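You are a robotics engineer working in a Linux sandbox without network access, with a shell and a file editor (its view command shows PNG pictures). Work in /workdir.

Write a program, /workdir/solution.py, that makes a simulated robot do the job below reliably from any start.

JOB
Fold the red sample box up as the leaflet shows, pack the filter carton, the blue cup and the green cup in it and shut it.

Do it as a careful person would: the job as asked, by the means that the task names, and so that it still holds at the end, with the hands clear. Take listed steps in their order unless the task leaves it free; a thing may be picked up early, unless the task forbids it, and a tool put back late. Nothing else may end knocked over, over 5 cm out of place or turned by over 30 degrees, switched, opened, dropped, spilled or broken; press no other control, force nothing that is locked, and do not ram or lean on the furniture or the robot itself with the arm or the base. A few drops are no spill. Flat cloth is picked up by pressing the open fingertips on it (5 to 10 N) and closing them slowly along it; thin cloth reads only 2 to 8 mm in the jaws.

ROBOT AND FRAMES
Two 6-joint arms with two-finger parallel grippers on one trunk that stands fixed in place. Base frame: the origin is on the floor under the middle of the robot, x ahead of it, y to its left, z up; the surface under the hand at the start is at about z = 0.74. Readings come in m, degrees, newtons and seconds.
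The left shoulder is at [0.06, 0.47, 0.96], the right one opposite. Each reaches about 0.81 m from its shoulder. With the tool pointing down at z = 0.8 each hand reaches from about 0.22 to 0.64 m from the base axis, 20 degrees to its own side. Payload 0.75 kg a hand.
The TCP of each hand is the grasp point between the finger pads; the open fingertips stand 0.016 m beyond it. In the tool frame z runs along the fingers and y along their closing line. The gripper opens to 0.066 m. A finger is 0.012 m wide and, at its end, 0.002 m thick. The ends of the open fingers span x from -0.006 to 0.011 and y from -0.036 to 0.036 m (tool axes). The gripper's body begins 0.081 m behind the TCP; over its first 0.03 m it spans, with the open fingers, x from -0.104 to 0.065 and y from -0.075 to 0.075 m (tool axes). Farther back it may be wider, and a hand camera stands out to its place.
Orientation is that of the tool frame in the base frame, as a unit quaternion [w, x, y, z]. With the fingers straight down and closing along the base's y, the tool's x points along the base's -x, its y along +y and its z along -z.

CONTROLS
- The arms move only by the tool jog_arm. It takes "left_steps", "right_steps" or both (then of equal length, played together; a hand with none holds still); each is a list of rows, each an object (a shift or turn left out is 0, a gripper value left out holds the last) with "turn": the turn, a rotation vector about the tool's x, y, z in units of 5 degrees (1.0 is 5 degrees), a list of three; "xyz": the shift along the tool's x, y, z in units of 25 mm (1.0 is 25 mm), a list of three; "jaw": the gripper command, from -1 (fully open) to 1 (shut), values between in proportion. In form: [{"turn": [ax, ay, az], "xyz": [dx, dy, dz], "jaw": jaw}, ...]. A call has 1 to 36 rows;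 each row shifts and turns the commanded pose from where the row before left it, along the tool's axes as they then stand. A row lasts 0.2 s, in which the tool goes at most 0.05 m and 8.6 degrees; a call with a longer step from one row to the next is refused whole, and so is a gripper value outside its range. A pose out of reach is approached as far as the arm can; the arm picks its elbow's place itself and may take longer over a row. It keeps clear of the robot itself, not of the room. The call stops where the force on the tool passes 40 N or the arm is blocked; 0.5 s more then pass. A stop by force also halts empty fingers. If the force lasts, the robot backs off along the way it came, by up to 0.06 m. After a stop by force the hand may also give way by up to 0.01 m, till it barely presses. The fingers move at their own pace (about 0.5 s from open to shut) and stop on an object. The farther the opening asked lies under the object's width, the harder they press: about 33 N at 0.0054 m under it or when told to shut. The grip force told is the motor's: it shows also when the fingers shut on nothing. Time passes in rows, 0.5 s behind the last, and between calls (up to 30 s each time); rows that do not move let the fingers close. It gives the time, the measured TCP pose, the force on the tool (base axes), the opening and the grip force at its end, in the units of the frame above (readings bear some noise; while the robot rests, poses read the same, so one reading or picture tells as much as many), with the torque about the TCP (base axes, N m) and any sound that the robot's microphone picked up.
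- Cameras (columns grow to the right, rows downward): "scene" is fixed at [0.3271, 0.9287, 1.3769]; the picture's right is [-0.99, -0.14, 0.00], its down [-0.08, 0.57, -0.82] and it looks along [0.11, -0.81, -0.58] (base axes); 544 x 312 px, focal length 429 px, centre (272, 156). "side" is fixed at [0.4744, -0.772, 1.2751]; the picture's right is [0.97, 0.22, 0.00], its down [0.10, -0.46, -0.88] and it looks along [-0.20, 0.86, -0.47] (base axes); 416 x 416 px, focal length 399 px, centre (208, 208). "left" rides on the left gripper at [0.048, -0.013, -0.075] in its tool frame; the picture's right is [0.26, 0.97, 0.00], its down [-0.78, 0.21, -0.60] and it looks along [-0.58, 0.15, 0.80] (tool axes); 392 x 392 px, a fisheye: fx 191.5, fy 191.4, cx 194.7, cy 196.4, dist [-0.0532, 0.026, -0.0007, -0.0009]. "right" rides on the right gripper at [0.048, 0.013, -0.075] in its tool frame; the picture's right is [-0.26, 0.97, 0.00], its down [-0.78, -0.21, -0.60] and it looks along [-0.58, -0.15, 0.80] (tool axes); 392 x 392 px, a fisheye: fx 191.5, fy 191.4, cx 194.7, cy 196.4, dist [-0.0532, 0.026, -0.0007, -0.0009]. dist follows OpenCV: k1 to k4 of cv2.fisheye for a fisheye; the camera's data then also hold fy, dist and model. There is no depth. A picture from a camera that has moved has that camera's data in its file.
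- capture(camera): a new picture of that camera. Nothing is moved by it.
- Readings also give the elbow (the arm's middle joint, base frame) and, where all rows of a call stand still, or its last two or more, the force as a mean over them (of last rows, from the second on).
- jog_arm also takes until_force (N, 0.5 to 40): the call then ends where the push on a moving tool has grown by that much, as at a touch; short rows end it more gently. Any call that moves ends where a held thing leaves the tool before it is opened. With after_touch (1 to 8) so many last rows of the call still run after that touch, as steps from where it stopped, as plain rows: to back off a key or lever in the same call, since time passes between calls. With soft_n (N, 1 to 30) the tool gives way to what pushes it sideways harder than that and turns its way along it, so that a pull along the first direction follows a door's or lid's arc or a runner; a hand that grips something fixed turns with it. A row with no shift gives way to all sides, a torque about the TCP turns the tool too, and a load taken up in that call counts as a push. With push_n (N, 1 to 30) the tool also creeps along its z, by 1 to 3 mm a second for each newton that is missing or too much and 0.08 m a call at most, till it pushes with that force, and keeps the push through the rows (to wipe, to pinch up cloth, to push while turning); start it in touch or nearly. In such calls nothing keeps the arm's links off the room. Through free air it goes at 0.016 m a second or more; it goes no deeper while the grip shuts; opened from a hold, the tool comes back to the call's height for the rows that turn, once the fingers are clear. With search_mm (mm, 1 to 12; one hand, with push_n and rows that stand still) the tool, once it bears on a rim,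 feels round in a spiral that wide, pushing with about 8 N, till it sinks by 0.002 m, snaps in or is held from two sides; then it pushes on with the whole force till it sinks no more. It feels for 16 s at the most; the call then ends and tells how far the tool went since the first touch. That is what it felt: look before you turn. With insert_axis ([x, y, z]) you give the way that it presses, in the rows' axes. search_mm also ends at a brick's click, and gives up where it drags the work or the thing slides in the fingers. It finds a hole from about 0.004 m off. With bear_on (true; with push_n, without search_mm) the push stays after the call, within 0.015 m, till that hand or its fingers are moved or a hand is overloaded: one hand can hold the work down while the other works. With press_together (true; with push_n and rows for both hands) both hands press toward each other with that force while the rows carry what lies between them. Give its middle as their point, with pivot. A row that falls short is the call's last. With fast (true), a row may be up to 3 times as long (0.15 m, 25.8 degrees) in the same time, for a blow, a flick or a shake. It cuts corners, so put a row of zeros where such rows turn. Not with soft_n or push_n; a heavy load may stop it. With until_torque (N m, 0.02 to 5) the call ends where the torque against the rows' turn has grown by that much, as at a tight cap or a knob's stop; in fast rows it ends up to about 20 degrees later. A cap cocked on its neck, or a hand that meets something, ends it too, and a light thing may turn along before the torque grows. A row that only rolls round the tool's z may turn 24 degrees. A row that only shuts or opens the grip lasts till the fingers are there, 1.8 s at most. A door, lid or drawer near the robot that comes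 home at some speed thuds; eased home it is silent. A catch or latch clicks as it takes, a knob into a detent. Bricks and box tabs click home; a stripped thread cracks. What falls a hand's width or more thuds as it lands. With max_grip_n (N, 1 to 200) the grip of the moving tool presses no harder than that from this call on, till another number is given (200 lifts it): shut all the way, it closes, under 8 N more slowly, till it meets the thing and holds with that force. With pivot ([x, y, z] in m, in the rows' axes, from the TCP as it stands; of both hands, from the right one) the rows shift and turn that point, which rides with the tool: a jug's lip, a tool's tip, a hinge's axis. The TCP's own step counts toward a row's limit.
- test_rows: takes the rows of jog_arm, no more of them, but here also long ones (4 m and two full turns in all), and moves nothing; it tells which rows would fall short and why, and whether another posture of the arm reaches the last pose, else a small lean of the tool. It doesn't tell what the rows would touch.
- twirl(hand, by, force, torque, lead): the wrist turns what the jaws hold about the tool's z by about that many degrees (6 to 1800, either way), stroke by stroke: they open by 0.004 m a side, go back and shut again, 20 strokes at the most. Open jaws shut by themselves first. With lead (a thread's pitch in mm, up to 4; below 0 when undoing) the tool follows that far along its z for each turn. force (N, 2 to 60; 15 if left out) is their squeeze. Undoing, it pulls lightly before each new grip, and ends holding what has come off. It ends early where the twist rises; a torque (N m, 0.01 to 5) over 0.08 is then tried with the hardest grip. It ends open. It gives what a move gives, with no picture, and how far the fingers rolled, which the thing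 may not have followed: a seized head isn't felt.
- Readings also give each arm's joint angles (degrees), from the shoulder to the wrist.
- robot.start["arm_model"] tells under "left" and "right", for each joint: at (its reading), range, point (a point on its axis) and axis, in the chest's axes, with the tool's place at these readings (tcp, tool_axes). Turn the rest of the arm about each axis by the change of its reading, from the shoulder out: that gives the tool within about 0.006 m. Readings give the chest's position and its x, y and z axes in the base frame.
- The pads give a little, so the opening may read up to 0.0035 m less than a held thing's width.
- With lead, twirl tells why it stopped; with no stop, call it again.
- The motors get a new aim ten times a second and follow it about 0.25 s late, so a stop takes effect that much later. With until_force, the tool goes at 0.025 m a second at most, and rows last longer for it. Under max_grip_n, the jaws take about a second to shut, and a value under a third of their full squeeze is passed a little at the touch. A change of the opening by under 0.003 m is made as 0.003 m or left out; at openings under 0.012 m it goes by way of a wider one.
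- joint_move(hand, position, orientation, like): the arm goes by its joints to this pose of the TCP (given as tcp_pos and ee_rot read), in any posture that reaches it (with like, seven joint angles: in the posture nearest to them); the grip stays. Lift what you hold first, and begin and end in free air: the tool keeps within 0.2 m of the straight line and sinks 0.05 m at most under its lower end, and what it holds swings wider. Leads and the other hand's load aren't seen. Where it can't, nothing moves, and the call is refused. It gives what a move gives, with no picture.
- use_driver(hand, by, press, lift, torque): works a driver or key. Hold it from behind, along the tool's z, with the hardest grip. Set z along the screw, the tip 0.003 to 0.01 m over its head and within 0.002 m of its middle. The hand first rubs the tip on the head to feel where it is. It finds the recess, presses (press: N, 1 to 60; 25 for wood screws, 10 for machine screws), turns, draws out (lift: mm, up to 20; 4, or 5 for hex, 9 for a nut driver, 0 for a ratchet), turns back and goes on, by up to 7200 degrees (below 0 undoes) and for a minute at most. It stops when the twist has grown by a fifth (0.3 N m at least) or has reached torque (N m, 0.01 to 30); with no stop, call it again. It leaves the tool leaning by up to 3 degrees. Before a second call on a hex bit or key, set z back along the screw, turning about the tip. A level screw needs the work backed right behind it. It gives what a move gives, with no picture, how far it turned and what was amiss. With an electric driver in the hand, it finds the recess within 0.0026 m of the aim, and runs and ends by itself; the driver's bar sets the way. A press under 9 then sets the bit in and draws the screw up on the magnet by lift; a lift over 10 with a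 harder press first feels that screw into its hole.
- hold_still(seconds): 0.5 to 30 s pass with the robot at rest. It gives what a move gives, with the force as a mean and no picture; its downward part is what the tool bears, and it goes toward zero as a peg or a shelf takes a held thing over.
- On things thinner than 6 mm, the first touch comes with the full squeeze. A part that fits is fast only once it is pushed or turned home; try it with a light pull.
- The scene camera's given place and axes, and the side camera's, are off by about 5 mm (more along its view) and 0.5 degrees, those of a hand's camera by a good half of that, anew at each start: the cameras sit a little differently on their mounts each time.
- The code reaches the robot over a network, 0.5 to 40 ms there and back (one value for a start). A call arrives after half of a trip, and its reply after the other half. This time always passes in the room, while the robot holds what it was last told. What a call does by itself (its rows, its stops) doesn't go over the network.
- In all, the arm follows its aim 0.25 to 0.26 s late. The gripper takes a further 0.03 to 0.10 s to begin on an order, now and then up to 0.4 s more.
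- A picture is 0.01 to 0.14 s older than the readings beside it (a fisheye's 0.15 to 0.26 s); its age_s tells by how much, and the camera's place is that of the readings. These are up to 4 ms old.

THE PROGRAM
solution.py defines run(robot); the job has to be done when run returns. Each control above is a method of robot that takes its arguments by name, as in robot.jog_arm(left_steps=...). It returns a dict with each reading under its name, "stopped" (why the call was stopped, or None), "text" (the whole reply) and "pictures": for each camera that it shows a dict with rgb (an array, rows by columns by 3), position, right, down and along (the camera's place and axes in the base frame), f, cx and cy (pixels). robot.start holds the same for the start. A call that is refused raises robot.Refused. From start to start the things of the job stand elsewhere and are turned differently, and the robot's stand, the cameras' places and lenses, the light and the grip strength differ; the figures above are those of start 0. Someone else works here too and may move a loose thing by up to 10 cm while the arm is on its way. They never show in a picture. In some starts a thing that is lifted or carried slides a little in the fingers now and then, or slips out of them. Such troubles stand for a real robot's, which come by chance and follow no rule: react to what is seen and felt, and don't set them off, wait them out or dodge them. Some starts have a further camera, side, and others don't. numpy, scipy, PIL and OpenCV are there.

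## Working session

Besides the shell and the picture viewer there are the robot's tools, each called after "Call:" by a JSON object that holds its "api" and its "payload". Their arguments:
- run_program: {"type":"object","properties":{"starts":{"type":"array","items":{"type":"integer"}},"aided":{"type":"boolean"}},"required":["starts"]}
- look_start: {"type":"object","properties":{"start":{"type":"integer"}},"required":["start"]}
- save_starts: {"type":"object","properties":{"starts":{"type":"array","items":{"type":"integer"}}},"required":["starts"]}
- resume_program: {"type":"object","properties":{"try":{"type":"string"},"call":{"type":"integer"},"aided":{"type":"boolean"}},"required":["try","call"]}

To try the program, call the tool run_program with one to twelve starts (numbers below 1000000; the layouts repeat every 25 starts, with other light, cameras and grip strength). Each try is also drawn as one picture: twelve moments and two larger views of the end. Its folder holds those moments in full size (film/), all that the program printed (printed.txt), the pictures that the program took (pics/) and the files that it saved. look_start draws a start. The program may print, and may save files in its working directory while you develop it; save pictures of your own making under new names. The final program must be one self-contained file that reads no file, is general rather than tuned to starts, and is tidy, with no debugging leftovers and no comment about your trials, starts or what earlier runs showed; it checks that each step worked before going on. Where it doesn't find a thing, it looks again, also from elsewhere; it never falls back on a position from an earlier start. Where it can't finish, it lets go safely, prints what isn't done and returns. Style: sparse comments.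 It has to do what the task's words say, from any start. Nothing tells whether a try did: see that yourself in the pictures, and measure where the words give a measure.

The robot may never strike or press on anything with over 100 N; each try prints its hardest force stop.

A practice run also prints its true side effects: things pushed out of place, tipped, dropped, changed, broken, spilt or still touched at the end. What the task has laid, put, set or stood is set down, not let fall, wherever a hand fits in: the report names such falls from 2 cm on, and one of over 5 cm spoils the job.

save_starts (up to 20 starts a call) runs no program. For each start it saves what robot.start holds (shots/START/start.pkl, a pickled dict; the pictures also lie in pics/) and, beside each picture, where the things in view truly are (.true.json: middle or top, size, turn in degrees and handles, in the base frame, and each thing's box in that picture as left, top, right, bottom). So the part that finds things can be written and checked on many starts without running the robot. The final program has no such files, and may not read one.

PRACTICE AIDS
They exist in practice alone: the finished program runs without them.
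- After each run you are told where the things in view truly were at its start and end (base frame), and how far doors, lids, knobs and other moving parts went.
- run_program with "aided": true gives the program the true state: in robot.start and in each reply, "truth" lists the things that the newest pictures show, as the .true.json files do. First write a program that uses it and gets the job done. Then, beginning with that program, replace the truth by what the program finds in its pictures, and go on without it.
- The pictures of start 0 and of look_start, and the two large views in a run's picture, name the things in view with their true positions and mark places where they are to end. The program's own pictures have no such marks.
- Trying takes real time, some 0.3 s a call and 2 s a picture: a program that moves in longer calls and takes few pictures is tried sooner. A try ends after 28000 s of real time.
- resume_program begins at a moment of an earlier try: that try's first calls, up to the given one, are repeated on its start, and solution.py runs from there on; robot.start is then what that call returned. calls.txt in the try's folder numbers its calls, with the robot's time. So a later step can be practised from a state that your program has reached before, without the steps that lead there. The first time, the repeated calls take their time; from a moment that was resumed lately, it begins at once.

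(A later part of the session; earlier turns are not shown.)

```bash
cd /workdir; ls; wc -l src/*.py; cat mk
```

```text
L
__pycache__
log.txt
mk
off.py
old
pics
runs
shots
show.py
solution.py
src
start0
t10.py
t11.py
t12.py
t13.py
t14.py
t15.py
t16.py
t7.py
t8.py
t9.py
tl.py
v
x1.py
x2.py
x3.py
x4.py
x5.py
x6.py
  180 src/a_base.py
  140 src/b_box.py
  185 src/c_arm.py
   39 src/d_map.py
  172 src/e_robot.py
  193 src/g_job.py
   79 src/z_dev.py
  988 total
#!/bin/bash
# ./mk test.py [run mark]
cd /workdir; cat src/[a-z]_*.py > solution.py
if [ -n "$2" ]; then d=$(ls -d runs/$2* | tail -1); echo "STATE=$(cat $d/state_$3.txt); STAGE='$3'" >> solution.py; echo $d $(grep "MARK $3 " $d/log.txt); else echo "STATE=None; STAGE=None" >> solution.py; fi
cat $1 >> solution.py; python3 -m py_compile solution.py
```

```bash
cd /workdir; cat src/a_base.py src/b_box.py
```

```text
"""Folds the red sample box, packs it and shuts it. Lengths are in mm, angles in degrees."""
import copy
import functools
import itertools

import cv2
import numpy as np
from scipy.ndimage import map_coordinates
from scipy.spatial import cKDTree
from scipy.spatial.transform import Rotation

TABLE = 740.0
SIGN = {'left': 1, 'right': -1}
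X, Y, Z = np.eye(3)


class Failed(Exception):
    pass


def vec(*a):
    return np.array(a, float)


def unit(v):
    return v / (np.linalg.norm(v, axis=-1, keepdims=True) + 1e-12)


def rot(v):
    return Rotation.from_rotvec(v, degrees=True).as_matrix()


def rotvec(R):
    return Rotation.from_matrix(R).as_rotvec(degrees=True)


def cos_sin(a):
    return np.cos(np.radians(a)), np.sin(np.radians(a))


def rz(a):
    c, s = cos_sin(a)
    return np.array([[c, -s, 0], [s, c, 0], [0, 0, 1]])


def ry(a):
    c, s = cos_sin(a)
    return np.array([[c, 0, s], [0, 1, 0], [-s, 0, c]])


def wrap(a):
    return (a + 180) % 360 - 180


def tool(azimuth, tilt, roll=0):
    """Fingers lean from straight down by tilt toward azimuth, rolled about their own axis."""
    return rz(azimuth) @ ry(180 - tilt) @ rz(roll)


# ---------------------------------------------------------------- kinematics

UPPER, FORE, HAND, KINK = 305.94, 300.0, 199.7, 11.31


def shoulder(side):
    return vec(60, 470 * side, 960)


def chain(side, q):
    """Points and axes of the six joints, TCP and tool axes."""
    waist = rz(q[0])
    elbow = shoulder(side) + waist @ ry(q[1] + KINK)[:, 2] * UPPER
    fore = waist @ ry(q[1] + q[2]) @ rz(q[3])
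    wrist = elbow + fore[:, 2] * FORE
    R = fore @ ry(q[4]) @ rz(q[5])
    points = np.array([shoulder(side), shoulder(side), elbow, wrist, wrist, wrist])
    axes = np.array([Z, waist[:, 1], waist[:, 1], fore[:, 2], fore[:, 1], R[:, 2]])
    return points, axes, wrist + R[:, 2] * HAND, R


def forward(side, q):
    return chain(side, q)[2:]


def inverse(side, p, R):
    d = p - R[:, 2] * HAND - shoulder(side)
    bend = np.arccos(np.clip((d @ d - UPPER ** 2 - FORE ** 2) / (2 * UPPER * FORE), -1, 1))
    lean = np.arctan2(np.hypot(d[0], d[1]), d[2]) - np.arctan2(FORE * np.sin(bend), UPPER + FORE * np.cos(bend))
    waist, lean, bend = np.degrees([np.arctan2(d[1], d[0]), lean, bend])
    M = (rz(waist) @ ry(lean + bend)).T @ R
    w = np.degrees([np.arctan2(M[1, 2], M[0, 2]), np.arccos(np.clip(M[2, 2], -1, 1)), np.arctan2(M[2, 1], -M[2, 0])])
    return np.r_[waist, lean - KINK, bend + KINK, w]


def jacobian(side, q, point=np.zeros(3)):
    """Shift of a point of the tool (mm) and its turn (degrees) for each degree of the joints."""
    points, axes, p, R = chain(side, q)
    return np.r_[np.radians(np.cross(axes, p + R @ point - points).T), axes.T]


# ---------------------------------------------------------------- pictures

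class Camera:
    def __init__(self, picture):
        self.rgb = picture['rgb']
        self.p = np.array(picture['position']) * 1000
        u, _, v = np.linalg.svd(np.array([picture[k] for k in ('right', 'down', 'along')]).T)
        self.R = u @ v
        self.f = vec(picture['f'], picture.get('fy', picture['f']))
        self.c = vec(picture['cx'], picture['cy'])
        self.dist = picture['dist'] if picture.get('model') == 'fisheye' else None

    def bend(self, a):
        return a * (1 + sum(k * a ** (2 * i + 2) for i, k in enumerate(self.dist)))

    def project(self, points, move=None):
        """Pixels of the points; move is a further shift and turn of the camera."""
        p, R = (self.p, self.R) if move is None else (self.p + move[:3], rot(move[3:]) @ self.R)
        c = (points - p) @ R
        if self.dist is None:
            return self.c + self.f * c[..., :2] / np.maximum(c[..., 2:], 1e-3)
        r = np.linalg.norm(c[..., :2], axis=-1, keepdims=True) + 1e-9
        return self.c + self.f * c[..., :2] / r * self.bend(np.minimum(np.arctan2(r, c[..., 2:]), 1.5))

    def rays(self, pixels):
        m = (pixels - self.c) / self.f
        if self.dist is None:
            return unit(np.concatenate([m, np.ones_like(m[..., :1])], -1)) @ self.R.T
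        a = np.linspace(0, 1.6, 400)
        a = np.interp(np.linalg.norm(m, axis=-1, keepdims=True), self.bend(a), a)
        return np.concatenate([unit(m) * np.sin(a), np.cos(a)], -1) @ self.R.T

    def covers(self, pixels, margin=3):
        h, w = self.rgb.shape[:2]
        inside = (pixels >= margin).all(-1) & (pixels < vec(w, h) - 1 - margin).all(-1)
        return inside if self.dist is None else inside & (np.linalg.norm(pixels - self.c, axis=-1) < 193 - margin)

    def move(self, move):
        self.p, self.R = self.p + move[:3], rot(move[3:]) @ self.R


def sample(image, pixels):
    return map_coordinates(image, [pixels[..., 1], pixels[..., 0]], order=1, mode='nearest')


def along(corners, spacing, closed=False):
    """Evenly spread points of a polyline, with its direction at each."""
    corners = np.array(corners, float)
    points, ways = [], []
    for a, b in zip(corners, np.roll(corners, -1, 0) if closed else corners[1:]):
        n = int(round(np.linalg.norm(b - a) / spacing))
        points += [a + (b - a) * (i + 0.5) / n for i in range(n)]
        ways += [unit(b - a)] * n
    return np.array(points), np.array(ways)


def normals(camera, points, ways, outward, move=None):
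    pixels = camera.project(points, move)
    t = unit(camera.project(points + ways, move) - pixels)
    n = np.c_[t[:, 1], -t[:, 0]]
    return pixels, n * np.sign(((camera.project(points + outward, move) - pixels) * n).sum(1, keepdims=True))


def find_drops(image, pixels, n, reach):
    """Where the image falls most steeply along each normal, and by how much."""
    s = np.arange(-reach - 1, reach + 1.01, 0.25)
    profile = sample(image, pixels[:, None] + n[:, None] * s[:, None])
    drop = profile[:, :-8] - profile[:, 8:]
    return pixels + n * s[4:-4][drop.argmax(1)][:, None], drop.max(1)


def robust_step(residual, x, scale, prior, rounds=3):
    """Gauss-Newton with outliers played down; prior is the expected size of each unknown."""
    for _ in range(rounds):
        r = residual(x)
        J = np.array([(residual(x + d * 0.01) - r) / 0.01 for d in np.eye(len(x))]).T
        w = 1 / (1 + (r / scale) ** 2) / scale ** 2
        H = J.T @ (J * w[:, None])
        x = x - np.linalg.solve(H + np.diag(1 / prior ** 2), J.T @ (w * r) + x / prior ** 2)
    return x, H


# ---------------------------------------------------------------- the box
# Box frame: origin under the middle of the base, x toward the lid, y to the left.

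CARD = 3.0


def mirrored(half):
    return list(half) + [(x, -y) for x, y in half[::-1]]


def make_panels():
    """name: (parent, point of the crease, way from the crease to the free edge, flat outline)"""
    panels = {
        'base': (None, (0, 0), (1, 0), mirrored([(-64.1, 91.2), (64, 91.2)])),
        'front': ('base', (-64.1, 0), (-1, 0), mirrored([(-113.3, 92.7), (-64.1, 92.7)])),
        'top': ('front', (-113.3, 0), (-1, 0), mirrored([(-119.3, 90), (-113.3, 90)])),
        'inner': ('top', (-119.3, 0), (-1, 0), mirrored([(-166.2, 86.5), (-119.3, 89.2)])),
        'back': ('base', (64, 0), (1, 0), mirrored([(64, 92.7), (113, 92.7)])),
        'lid': ('back', (113, 0), (1, 0), mirrored([(113, 88), (231, 88)])),
        'flap': ('lid', (231, 0), (1, 0), mirrored([(231, 82.6), (272.5, 71.4)]))}
    for s in (1, -1):
        for name, parent, at, way, outline in (
                ('side', 'base', (0, 91.2), (0, 1), [(-60.8, 91.2), (-60.8, 141), (60.8, 141), (60.8, 91.2)]),
                ('front ear', ('side', s), (-60.8, 117), (-1, 0),
                 [(-60.8, 94.5), (-120.7, 94.5), (-120.7, 129), (-100, 139.3), (-60.8, 139.3)]),
                ('back ear', ('side', s), (60.8, 117), (1, 0),
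                 [(60.8, 139.3), (97.5, 139.3), (117.8, 129), (117.8, 94.5), (60.8, 94.5)]),
                ('wing', 'lid', (171, 86.7), (0, 1),
                 [(119.5, 86.7), (121.2, 94), (126.2, 102.5), (142.3, 117.6), (164, 128.5), (209.4, 128.5), (224.7, 86.7)])):
            panels[name, s] = parent, at * vec(1, s), way * vec(1, s), np.array(outline)[::s] * (1, s)
    return {k: (parent, np.r_[at, CARD / 2], np.r_[way, 0.0], np.array(outline, float))
            for k, (parent, at, way, outline) in panels.items()}


PANELS = make_panels()
OUTLINE = np.array(mirrored([
    (-166.2, 32.5), (-169.3, 33.5), (-169.3, 66), (-166.2, 67.3), (-166.2, 86.5), (-120.7, 89.2), (-120.7, 129),
    (-100, 139.3), (-61, 139.3), (-61, 140.9), (61, 140.9), (61, 139.3), (97.5, 139.3), (117.8, 129), (117.8, 94.5),
    (119.5, 87), (121.2, 94), (126.2, 102.5), (142.3, 117.6), (164, 128.5), (209.4, 128.5), (224.2, 88.4),
    (231.4, 88.4), (231.4, 82.6), (272.5, 71.4)]))
RIM, RIM_WAY = along(np.c_[OUTLINE, np.full(len(OUTLINE), CARD)], 5, closed=True)
RIM, RIM_WAY = (a[(abs(abs(RIM[:, 0]) - 119) > 3) | (abs(RIM[:, 1]) > 97)] for a in (RIM, RIM_WAY))
RIM_OUT = np.cross(Z, RIM_WAY)


class Box:
    def __init__(self, x, y, yaw):
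        self.pose = vec(x, y, yaw)
        self.angles = dict.fromkeys(PANELS, 0.0)

    @property
    def R(self):
        return rz(self.pose[2])

    def world(self, *point):
        """Base-frame place of a point, or of an array of points, given in the box frame."""
        return np.squeeze(np.array(point, float)) @ self.R.T + vec(*self.pose[:2], TABLE)

    def local(self, points):
        return (points - vec(*self.pose[:2], TABLE)) @ self.R

    def frames(self, angles=None):
        """For each panel the turn and shift that take its flat points into the base frame."""
        angles = {**self.angles, **(angles or {})}
        frames = {None: (self.R, self.world(0, 0, 0))}
        for name, (parent, at, way, _) in PANELS.items():
            R, t = frames[parent]
            fold = rot(np.cross(way, Z) * angles[name]) if angles[name] else np.eye(3)
            frames[name] = R @ fold, t + R @ (at - fold @ at)
        return frames

    def point(self, name, reach, slide=0.0, above=0.0, angles=None):
        """A point of a panel: reach from its crease, slide along it, above its inner face."""
        _, at, way, _ = PANELS[name]
        R, t = self.frames(angles)[name]
        return R @ (at + way * reach + abs(np.cross(way, Z)) * slide + Z * above) + t

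    def distance(self, points, angles=None, skip=()):
        frames, nearest = self.frames(angles), np.inf
        for name, (_, _, _, outline) in PANELS.items():
            if name not in skip:
                R, t = frames[name]
                nearest = np.minimum(nearest, block_distance((points - t) @ R, np.r_[outline.min(0), 0],
                                                             np.r_[outline.max(0), CARD]))
        return nearest


def block_distance(points, low, high):
    d = np.maximum(low - points, points - high)
    return np.linalg.norm(np.maximum(d, 0), axis=-1) + np.minimum(d.max(-1), 0)


def redness(rgb):
    f = cv2.GaussianBlur(rgb.astype(np.float32), (0, 0), 0.7)
    return (f[..., 0] - f[..., 1]) / (f[..., 0] + f[..., 1] + 30)


def sight_blank(camera, box, search=7):
    """The move of the camera that lays the flat blank's outline on its picture, and how firmly it is known."""
    red, light = redness(camera.rgb), camera.rgb.max(2).astype(np.float32)
    points, ways, out = box.world(RIM), RIM_WAY @ box.R.T, RIM_OUT @ box.R.T
    seen = np.where(light > 0.45 * np.median(light[60:250, 100:290]), red, np.nan)
    pixels, n = normals(camera, points[::3], ways[::3], out[::3])
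    pairs = camera.p + 100 * camera.rays(np.array([pixels - 4 * n, pixels + 4 * n]))
    steps = np.arange(-search, search + 0.1, 1.4)
    best, move = -1, None
    for turn in np.stack(np.meshgrid(steps, steps, steps[::2]), -1).reshape(-1, 3):
        trial = np.r_[0, 0, 0, camera.R @ turn]
        inner, outer = sample(seen, camera.project(pairs, trial))
        score = np.nansum(np.clip(inner - outer, -0.15, 0.15))
        if score > best:
            best, move = score, trial
    for reach in (10, 7, 5, 3, 2):
        pixels, n = normals(camera, points, ways, out, move)
        edge, drop = find_drops(red, pixels, n, reach)
        good = (drop > 0.07) & np.isfinite(sample(seen, edge + 3 * n)) & camera.covers(edge)
        if good.sum() < 50:
            return None

        def residual(m):
            return ((camera.project(points[good], m) - edge[good]) * n[good]).sum(1)
        move, firmness = robust_step(residual, move, reach / 4, vec(30, 30, 30, 10, 10, 10))
    return (move, firmness) if (np.abs(residual(move)) < 0.7).sum() >= 50 else None


class Item:
    def __init__(self, name, size, pose):
        self.name, self.size, self.pose, self.z = name, vec(*size), vec(*pose), TABLE
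        self.round = size[0] == size[1]

    def distance(self, points):
        local = (points - vec(*self.pose[:2], self.z)) @ rz(self.pose[2])
        if self.round:
            local = np.stack([np.hypot(local[..., 0], local[..., 1]), 0 * local[..., 1], local[..., 2]], -1)
        return block_distance(local, self.size * (-0.5, -0.5, 0), self.size * (0.5, 0.5, 1))


SIZES = {'filter carton': (75, 36, 30), 'blue cup': (42, 42, 32), 'green cup': (52, 52, 29)}
```

```bash
cd /workdir; cat src/c_arm.py
```

```text
# ---------------------------------------------------------------- the arms

OPEN = 66.0
DEAD_BAND = vec(0.12, 0.8, 0.43, 0.2, 0.22, 0.15)
SAG = vec(0, 1.0, 0.5, 0, 0, 0)
GIVE = vec(0.7, 0.2, 0.2, 0.3, 0.05, 0.3)  # degrees for each N m
BLOCKS = np.array([((-22, -78, -95), (22, 78, -70)), ((40, -28, -95), (65, 28, -70)),
                   ((-120, -21, -135), (-35, 21, -90)), ((-35, -35, -230), (35, 35, -95))])
FINGER_EDGES = (([(-1.2, 33.3, 11.7), (-15.9, 37, -30.3)], (-1, -1, 0)),
                ([(1.9, 33, 14.7), (6.9, 33, 14.7)], (0, -1, 1)),
                ([(9.6, 37, 11.7), (15, 46.3, -13.3)], (1, 0, 0.5)))


def tip(finger=0, gap=OPEN):
    """The end of the finger on the tool's +y or -y side, or (0) the middle between them."""
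    return vec(4.5, finger * (gap / 2 + 1), 16.2)


@functools.lru_cache(None)
def finger_points(finger, gap, spacing):
    """Points on the four edges of a finger, in the tool frame."""
    rings = [[(x, finger * (gap / 2 + y), z) for x in xs for y in ys]
             for z, xs, ys in ((16.2, (0, 10), (0, 2)), (-28, (-16, 20), (4, 22)), (-68, (-27, 30), (7, 28)))]
    return np.vstack([rings[0]] + [along(edge, spacing)[0] for edge in zip(*rings)])


@functools.lru_cache(None)
def hull(gap):
    """Points on the outside of the gripper, in the tool frame."""
    points = [*finger_points(1, gap, 10), *finger_points(-1, gap, 10)]
    for low, high in BLOCKS:
        axes = [np.linspace(a, b, 2 + (b - a) // 30) for a, b in zip(low, high)]
        points += list(np.stack(np.meshgrid(*axes), -1).reshape(-1, 3))
    return np.array(points)


class Way:
    """A pose to pass: the tool's point `at` lies at p. push is a force to exert there, gap the jaws' opening."""

    def __init__(self, p, R, at=(0, 0, 0), push=(0, 0, 0), gap=None):
        self.at, self.R, self.push, self.gap = vec(*at), R, vec(*push), gap
        self.tcp = p - R @ self.at

    @property
    def point(self):
        return self.tcp + self.R @ self.at

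    def shifted(self, shift, push=(0, 0, 0)):
        return Way(self.point + shift, self.R, self.at, push, self.gap)


class Arm:
    def __init__(self, name, reply):
        self.name, self.side = name, SIGN[name]
        self.offsets = np.zeros(18)  # of the joints, the shoulder's place and turn, the camera's place and turn
        self.gap, self.middle, self.holding = OPEN, SAG.copy(), None
        self.read(reply)
        p, R = forward(self.side, self.q)
        camera = Camera(reply['pictures'][name])
        self.mount = vec(48.1, -12.8 * self.side, -74.9), R.T @ camera.R
        self.restart()

    def read(self, reply):
        turn = Rotation.from_quat(np.roll(reply[self.name + '_ee_rot'], -1)).as_matrix()
        self.q = inverse(self.side, np.array(reply[self.name + '_tcp_pos']) * 1000, turn)
        self.force = np.array(reply[self.name + '_force'])
        self.width = reply[self.name + '_gripper_width'] * 1000

    def restart(self):
        self.sent, self.aim = self.q, self.q
        self.heading, self.run, self.push = np.zeros(6), np.zeros(6), np.zeros(3)

    def pose(self, q=None, offsets=None):
        """Where the TCP truly is at these joint readings."""
        o = self.offsets if offsets is None else offsets
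        p, R = forward(self.side, (self.q if q is None else q) + o[:6])
        lean, pivot = rot(o[9:12]), shoulder(self.side)
        return lean @ (p - pivot) + pivot + o[6:9], lean @ R

    def joints(self, p, R):
        o = self.offsets
        lean, pivot = rot(o[9:12]), shoulder(self.side)
        return inverse(self.side, (p - pivot - o[6:9]) @ lean + pivot, lean.T @ R) - o[:6]

    def camera_pose(self, q=None, offsets=None):
        o = self.offsets if offsets is None else offsets
        p, R = self.pose(q, o)
        return p + R @ (self.mount[0] + o[12:15]), R @ rot(o[15:]) @ self.mount[1]

    def where(self, at):
        p, R = self.pose()
        return p + R @ at

    def body(self, q=None, gap=None):
        p, R = self.pose(self.aim if q is None else q)
        return p + hull(self.gap if gap is None else gap) @ R.T

    def row(self, q, push=np.zeros(3), at=np.zeros(3)):
        """The next row toward joint readings q, led by what friction, sag and the push will take off it."""
        step, self.aim, self.push = q - self.aim, q, push
        self.heading = np.clip(self.heading + step / 0.08, -1, 1)
        self.run = np.where(self.run * step >= 0, self.run + step, step)
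        torque = np.degrees(jacobian(self.side, q, at)[:3].T @ push) / 1000
        p0, R0 = forward(self.side, self.sent)
        self.sent = q + DEAD_BAND * self.heading - self.middle + GIVE * torque
        p, R = forward(self.side, self.sent)
        return {'xyz': (R0.T @ (p - p0) / 25).tolist(), 'turn': (rotvec(R0.T @ R) / 5).tolist(),
                'jaw': float(1 - 2 * self.gap / OPEN)}

    def learn(self):
        """After a move through free air: where the joints come to rest beside their aim."""
        rest = np.clip(self.q - self.sent + DEAD_BAND * self.heading, SAG - 1, SAG + 1)
        self.middle += 0.6 * (rest - self.middle) * (abs(self.run) > 0.5)

    def correct(self):
        """Leads the joints on that rest beside their aim."""
        miss = self.q - self.aim
        off = abs(miss) > 0.07
        self.middle = np.clip(self.middle + miss * off * 0.8, SAG - 1, SAG + 1)
        self.heading = np.where(off, -np.sign(miss), self.heading)

    def fit_fingers(self, cameras):
        """The camera's shift on its mount, from where the open fingers stand in its pictures."""
        light = np.percentile([c.rgb.max(2) for c in cameras], 75, axis=0).astype(np.float32)
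        dark = -np.log(cv2.GaussianBlur(light, (0, 0), 0.7) + 10)
        camera = copy.copy(cameras[0])
        camera.p, camera.R = self.mount
        points, ways, out = [], [], []
        for flip in (vec(1, 1, 1), vec(1, -1, 1)):
            for (a, b), side in FINGER_EDGES:
                points += list(np.linspace(a, b, 8) * flip)
                ways += [unit(np.subtract(b, a)) * flip] * 8
                out += [side * flip] * 8
        points, ways, out = np.array(points), np.array(ways), np.array(out)
        shifts = np.stack(np.meshgrid(*[np.arange(-9, 9.1, 1.5)] * 3), -1).reshape(-1, 1, 3)
        pixels, n = camera.project(points - shifts), normals(camera, points, ways, out)[1]
        contrast = np.clip(sample(dark, pixels - 2 * n) - sample(dark, pixels + 2 * n), 0, 0.5)
        move = np.r_[shifts[contrast.sum(1).argmax(), 0], 0, 0, 0]
        for reach in (4, 3, 2):
            pixels, n = normals(camera, points, ways, out, move)
            edge, drop = find_drops(dark, pixels, n, reach)
            move, firmness = robust_step(lambda m: ((camera.project(points, m) - edge) * n).sum(1)[drop > 0.15],
                                         move, reach / 4, vec(3, 3, 3, 0.3, 0.3, 0.3))
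        return move, firmness


def apart(a, b):
    """The room between two grippers, each given as TCP, axes and opening."""
    room = np.inf
    for (p, R, gap), (other, turn, opening) in ((a, b), (b, a)):
        points = (other + hull(opening) @ turn.T - p) @ R
        jaws = [((-w, -gap / 2 - d, low), (w, gap / 2 + d, high)) for w, d, low, high in ((28, 28, -70, -20), (17, 17, -20, 16))]
        room = min(room, *(block_distance(points, *np.array(block)).min() for block in [*BLOCKS, *jaws]))
    return room


def strain(q):
    """How many degrees the joints are beyond their comfortable range."""
    return max(0, 32 - q[2], q[2] - 150, abs(q[3]) - 130, 14 - q[4], q[4] - 118, abs(q[5]) - 168, q[1] - 64)


def weights(firmness, slack):
    """Turns an error into standard deviations, given how firmly it was measured and the model's own slack."""
    return np.linalg.cholesky(np.linalg.inv(np.linalg.inv(firmness + 1e-6 * np.eye(6)) + np.diag(slack ** 2))).T


OFFSET_SIZES = 2 * vec(0.7, 0.5, 0.5, 3, 3, 3, 3, 3, 2, 0.25, 0.25, 0.01, 3, 3, 3, 0.3, 0.3, 0.3)


def calibrate(arms, views, fingers, pose):
    """Fits the arms' offsets and the blank's pose to views: (arm, readings, camera in the box frame, weights)."""
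    def residual(x):
        offsets, box = dict(zip(arms, x[:36].reshape(2, 18))), Box(*pose + x[36:])
        out = [W @ (offsets[arm][12:] - move) for arm, (move, W) in fingers.items()]
        for arm, q, (p, R), W in views:
            cp, cR = arm.camera_pose(q, offsets[arm])
            out.append(W @ np.r_[cp - box.world(p), rotvec(cR @ (box.R @ R).T)])
        return np.concatenate(out)
    x = np.r_[arms[0].offsets, arms[1].offsets, 0, 0, 0]
    for scale in (20, 6, 2):
        x, _ = robust_step(residual, x, scale, np.r_[OFFSET_SIZES, OFFSET_SIZES, 50, 50, 50], 2)
    arms[0].offsets, arms[1].offsets = x[:36].reshape(2, 18)
    return pose + x[36:], np.linalg.norm(residual(x)[12:].reshape(-1, 6), axis=1)
```

```bash
cd /workdir; cat src/d_map.py src/e_robot.py
```

```text
# ---------------------------------------------------------------- the table from above

CELL = 5.0
GROUND = np.stack([*np.mgrid[0:900:CELL, -650:650:CELL], np.full((180, 260), TABLE)], -1)


def ground_view(camera, height=0.0):
    """The picture laid on the table's plane, and where it shows that plane rather than the dark robot."""
    pixels = camera.project(GROUND + Z * height).astype(np.float32)
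    rgb = cv2.remap(cv2.GaussianBlur(camera.rgb, (0, 0), 0.8), pixels[..., 0], pixels[..., 1], cv2.INTER_LINEAR)
    shown = camera.covers(pixels)
    middle = shown & (abs(GROUND[..., 0] - 450) < 200) & (abs(GROUND[..., 1] + 50) < 350)
    if middle.sum() < 100:
        return rgb, shown & False, middle
    shown &= rgb.max(2) > 0.5 * np.percentile(rgb.max(2)[middle], 70)
    return rgb, shown, shown & middle


def find_blank(cameras):
    """Rough pose of the flat blank, or None."""
    votes, count = 0, 1e-3
    for camera in cameras:
        rgb, shown, middle = ground_view(camera)
        if middle.any():
            red = redness(rgb)
            table = min(np.percentile(red[middle], 25), 0.15)
            votes, count = votes + np.clip((red - table - 0.14) / 0.08, -1, 1) * shown, count + shown
    votes = np.pad((votes / np.maximum(count, 1) + 0 * GROUND[..., 0]).astype(np.float32), 60)
    best, pose = 0.35, None
    for yaw in range(-180, 180, 3):
        inside = np.zeros((121, 121), np.uint8)
        cv2.fillPoly(inside, [np.int32((OUTLINE @ rz(yaw)[:2, :2].T / CELL + 60)[:, ::-1] * 8)], 1, shift=3)
        ring = cv2.dilate(inside, np.ones((15, 15))) - inside
        score = cv2.matchTemplate(votes, np.float32(inside / inside.sum() - ring / ring.sum()) / 2, cv2.TM_CCORR)
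        if score.max() > best:
            best, pose = score.max(), np.r_[GROUND[np.unravel_index(score.argmax(), score.shape)][:2], yaw]
    return pose


# ---------------------------------------------------------------- moving

PLATE = vec(-300, -700, 775), vec(178, 700, 835)
VIEWS = ((0, 0, 0), (-25, 15, 70), (0, 30, 110), (20, 10, -40), (-35, 35, -90), (-35, 15, -130))


class Stopped(Failed):
    pass


class Hands:
    """Both arms, what stands round them, and moves that keep clear of it."""

    def __init__(self, robot):
        self.robot, self.sounds = robot, ''
        self.left, self.right = self.arms = [Arm(name, robot.start) for name in SIGN]
        self.box, self.stand, self.items = None, None, {}

    def other(self, arm):
        return self.left if arm is self.right else self.right

    def take(self, reply):
        for arm in self.arms:
            arm.read(reply)
        self.sounds += str(reply.get('sound') or '')
        return reply

    def wait(self, seconds):
        self.take(self.robot.hold_still(seconds=seconds))

    def picture(self, arm):
        camera = Camera(self.robot.capture(camera=arm.name)['pictures'][arm.name])
        camera.p, camera.R = arm.camera_pose()
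        return camera

    def send(self, rows, rest=0):
        rows = {arm: r + [{}] * rest for arm, r in rows.items()}
        for i in range(0, len(next(iter(rows.values()))), 36):
            reply = self.take(self.robot.jog_arm(**{arm.name + '_steps': r[i:i + 36] for arm, r in rows.items()}))
            if reply['stopped']:
                for arm in rows:
                    arm.restart()
                raise Stopped(reply['stopped'])

    def move(self, paths, pace=12, rest=0):
        """Takes each arm straight through its list of ways, pace mm a row."""
        rows = {arm: [] for arm in paths}
        for ways in zip(*paths.values()):
            starts = [(*arm.pose(arm.aim), arm.push) for arm in paths]
            n = 1
            for arm, way, (p, R, push) in zip(paths, ways, starts):
                n = max(n, np.linalg.norm(way.tcp - p) / pace, np.linalg.norm(rotvec(R.T @ way.R)) / 5,
                        np.linalg.norm(way.push - push) / 4)
                arm.gap = arm.gap if way.gap is None else way.gap
            for t in np.linspace(0, 1, int(np.ceil(n)) + 1)[1:]:
                for arm, way, (p, R, push) in zip(paths, ways, starts):
                    turn, point = R @ rot(rotvec(R.T @ way.R) * t), p + R @ way.at
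                    q = arm.joints(point + (way.tcp + way.R @ way.at - point) * t - turn @ way.at, turn)
                    rows[arm].append(arm.row(q, push + (way.push - push) * t, way.at))
        self.send(rows, rest)

    def settle(self, arm, within=1.0):
        for _ in range(4):
            if np.linalg.norm(arm.pose()[0] - arm.pose(arm.aim)[0]) < within:
                break
            arm.correct()
            self.send({arm: [arm.row(arm.aim)]}, 1)

    def room_distance(self, points):
        near = block_distance(points, *PLATE)
        if self.stand is None:
            for corner in (vec(440, 10, 0), vec(550, -90, 0)):
                near = np.minimum(near, block_distance(points, corner, vec(1000, 800, TABLE + 270)))
        else:
            beside = map_coordinates(self.stand, ((points - GROUND[0, 0])[..., :2] / CELL).T, order=1, mode='nearest')
            near = np.minimum(near, np.maximum(beside.T, points[..., 2] - TABLE - 270))
        for item in self.items.values():
            near = np.minimum(near, item.distance(points))
        return near

    def clearance(self, arm, q):
        points, other = arm.body(q), self.other(arm)
        return min(points[:, 2].min() - TABLE, self.room_distance(points).min(), self.box.distance(points).min(),
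                   apart((*arm.pose(q), arm.gap), (*other.pose(other.aim), other.gap)))

    def travel(self, arm, way, rest=0):
        """Through free air to a way, by the joints and over whatever lies between."""
        if way.gap is not None and way.gap < arm.gap:
            arm.gap = way.gap
        ends = [arm.pose(arm.aim), (way.tcp, way.R)]
        home = unit((shoulder(arm.side) - way.tcp) * [1, 1, 0])
        best, route = -np.inf, None
        for shift in (0 * Z, 40 * Z, 80 * Z, 140 * Z, 80 * Z + 80 * home, 200 * Z + 60 * home):
            stops = [arm.aim, *(arm.joints(p + shift, R) for p, R in ends), arm.joints(*ends[1])]
            path = np.vstack([np.linspace(a, b, 2 + int(self.rows_between(arm, a, b)))[1:]
                              for a, b in zip(stops, stops[1:]) if abs(b - a).max() > 1e-3] or [stops[-1]])
            room = [self.clearance(arm, q) for q in [arm.aim, *path]]
            score = min(room) - min(room[0], room[-1], 20) - 5 * max(0, 15 - path[:, 2].min())
            if score > best:
                best, route = score, path
            if score > -1:
                break
        rows = [arm.row(q) for q in route]
        if way.gap is not None and way.gap != arm.gap:
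            arm.gap = way.gap
            rows += [arm.row(route[-1]) for _ in range(3)]
        self.send({arm: rows}, rest)
        arm.learn()

    @staticmethod
    def rows_between(arm, a, b):
        v = np.array([jacobian(arm.side, q) @ (b - a) for q in (a, (a + b) / 2, b)])
        return max(np.linalg.norm(v[:, :3], axis=1).max() / 30, np.linalg.norm(v[:, 3:], axis=1).max() / 6.5,
                   abs(b - a).max() / 7)

    def park(self, arm):
        self.travel(arm, Way(vec(290, 310 * arm.side, 950), tool(-40 * arm.side, 0), gap=OPEN))

    def reachable(self, arm, ways):
        return all(strain(arm.joints(way.tcp, way.R)) == 0 for way in ways)

    def view_of(self, arm, R, points, heights=(110, 150)):
        """A clear pose, turned as R, from which the hand's camera sees most of the points."""
        camera = copy.copy(self.lens[arm.name])
        centre, best, choice = points.mean(0), -np.inf, None
        for dx, dy, z in itertools.product(range(-200, 121, 40), range(-80, 241, 40), heights):
            way = Way(vec(centre[0] + dx, centre[1] + dy * arm.side, TABLE + z), R, gap=OPEN)
            camera.p, camera.R = way.tcp + R @ arm.mount[0], R @ arm.mount[1]
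            pixels = camera.project(points)
            seen = camera.covers(pixels, 15) & ((pixels[:, 1] < 140) | (abs(pixels[:, 0] - 195) < 60))
            score = (seen * np.minimum(1, 230 / np.linalg.norm(points - camera.p, axis=1)) ** 2).mean()
            if score > best and self.reachable(arm, [way]) and self.clearance(arm, arm.joints(way.tcp, R)) > 35:
                best, choice = score, way
        return choice

    def survey(self):
        """Finds the flat blank and measures the arms' errors against its outline."""
        cameras = [Camera(p) for p in self.robot.start['pictures'].values()]
        self.lens = {name: Camera(self.robot.start['pictures'][name]) for name in SIGN}
        pose = find_blank(cameras)
        self.box = Box(*pose)
        for arm in self.arms:
            way = Way(vec(290, 310 * arm.side, 1000), tool(-40 * arm.side, 0))
            self.take(self.robot.joint_move(hand=arm.name, position=(way.tcp / 1000).tolist(),
                                            orientation=np.roll(Rotation.from_matrix(way.R).as_quat(), 1).tolist()))
            arm.restart()
            arm.sent = inverse(arm.side, way.tcp, way.R)
        shots = []
        for arm in self.arms:
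            for turn, tilt, roll in VIEWS:
                way = self.view_of(arm, tool((turn - 50) * arm.side, tilt, roll * arm.side), self.box.world(RIM))
                if way:
                    self.travel(arm, way, rest=3)
                    shots.append((arm, arm.q, self.picture(arm)))
            self.park(arm)
        fingers = {}
        for arm in self.arms:
            move, firmness = arm.fit_fingers([camera for a, _, camera in shots if a is arm])
            fingers[arm] = move, weights(firmness, vec(0.4, 0.4, 0.4, 0.1, 0.1, 0.1))
        for search in (10, 3):
            views = []
            for arm, q, camera in shots:
                camera.p, camera.R = arm.camera_pose(q)
                found = sight_blank(camera, self.box, search)
                if found:
                    camera.move(found[0])
                    views.append((arm, q, (self.box.local(camera.p), self.box.R.T @ camera.R),
                                  weights(found[1], vec(0.4, 0.4, 0.4, 0.08, 0.08, 0.08))))
            self.box.pose, misfit = calibrate(self.arms, views, fingers, self.box.pose)
            log('cal', pose, self.box.pose, misfit)
```

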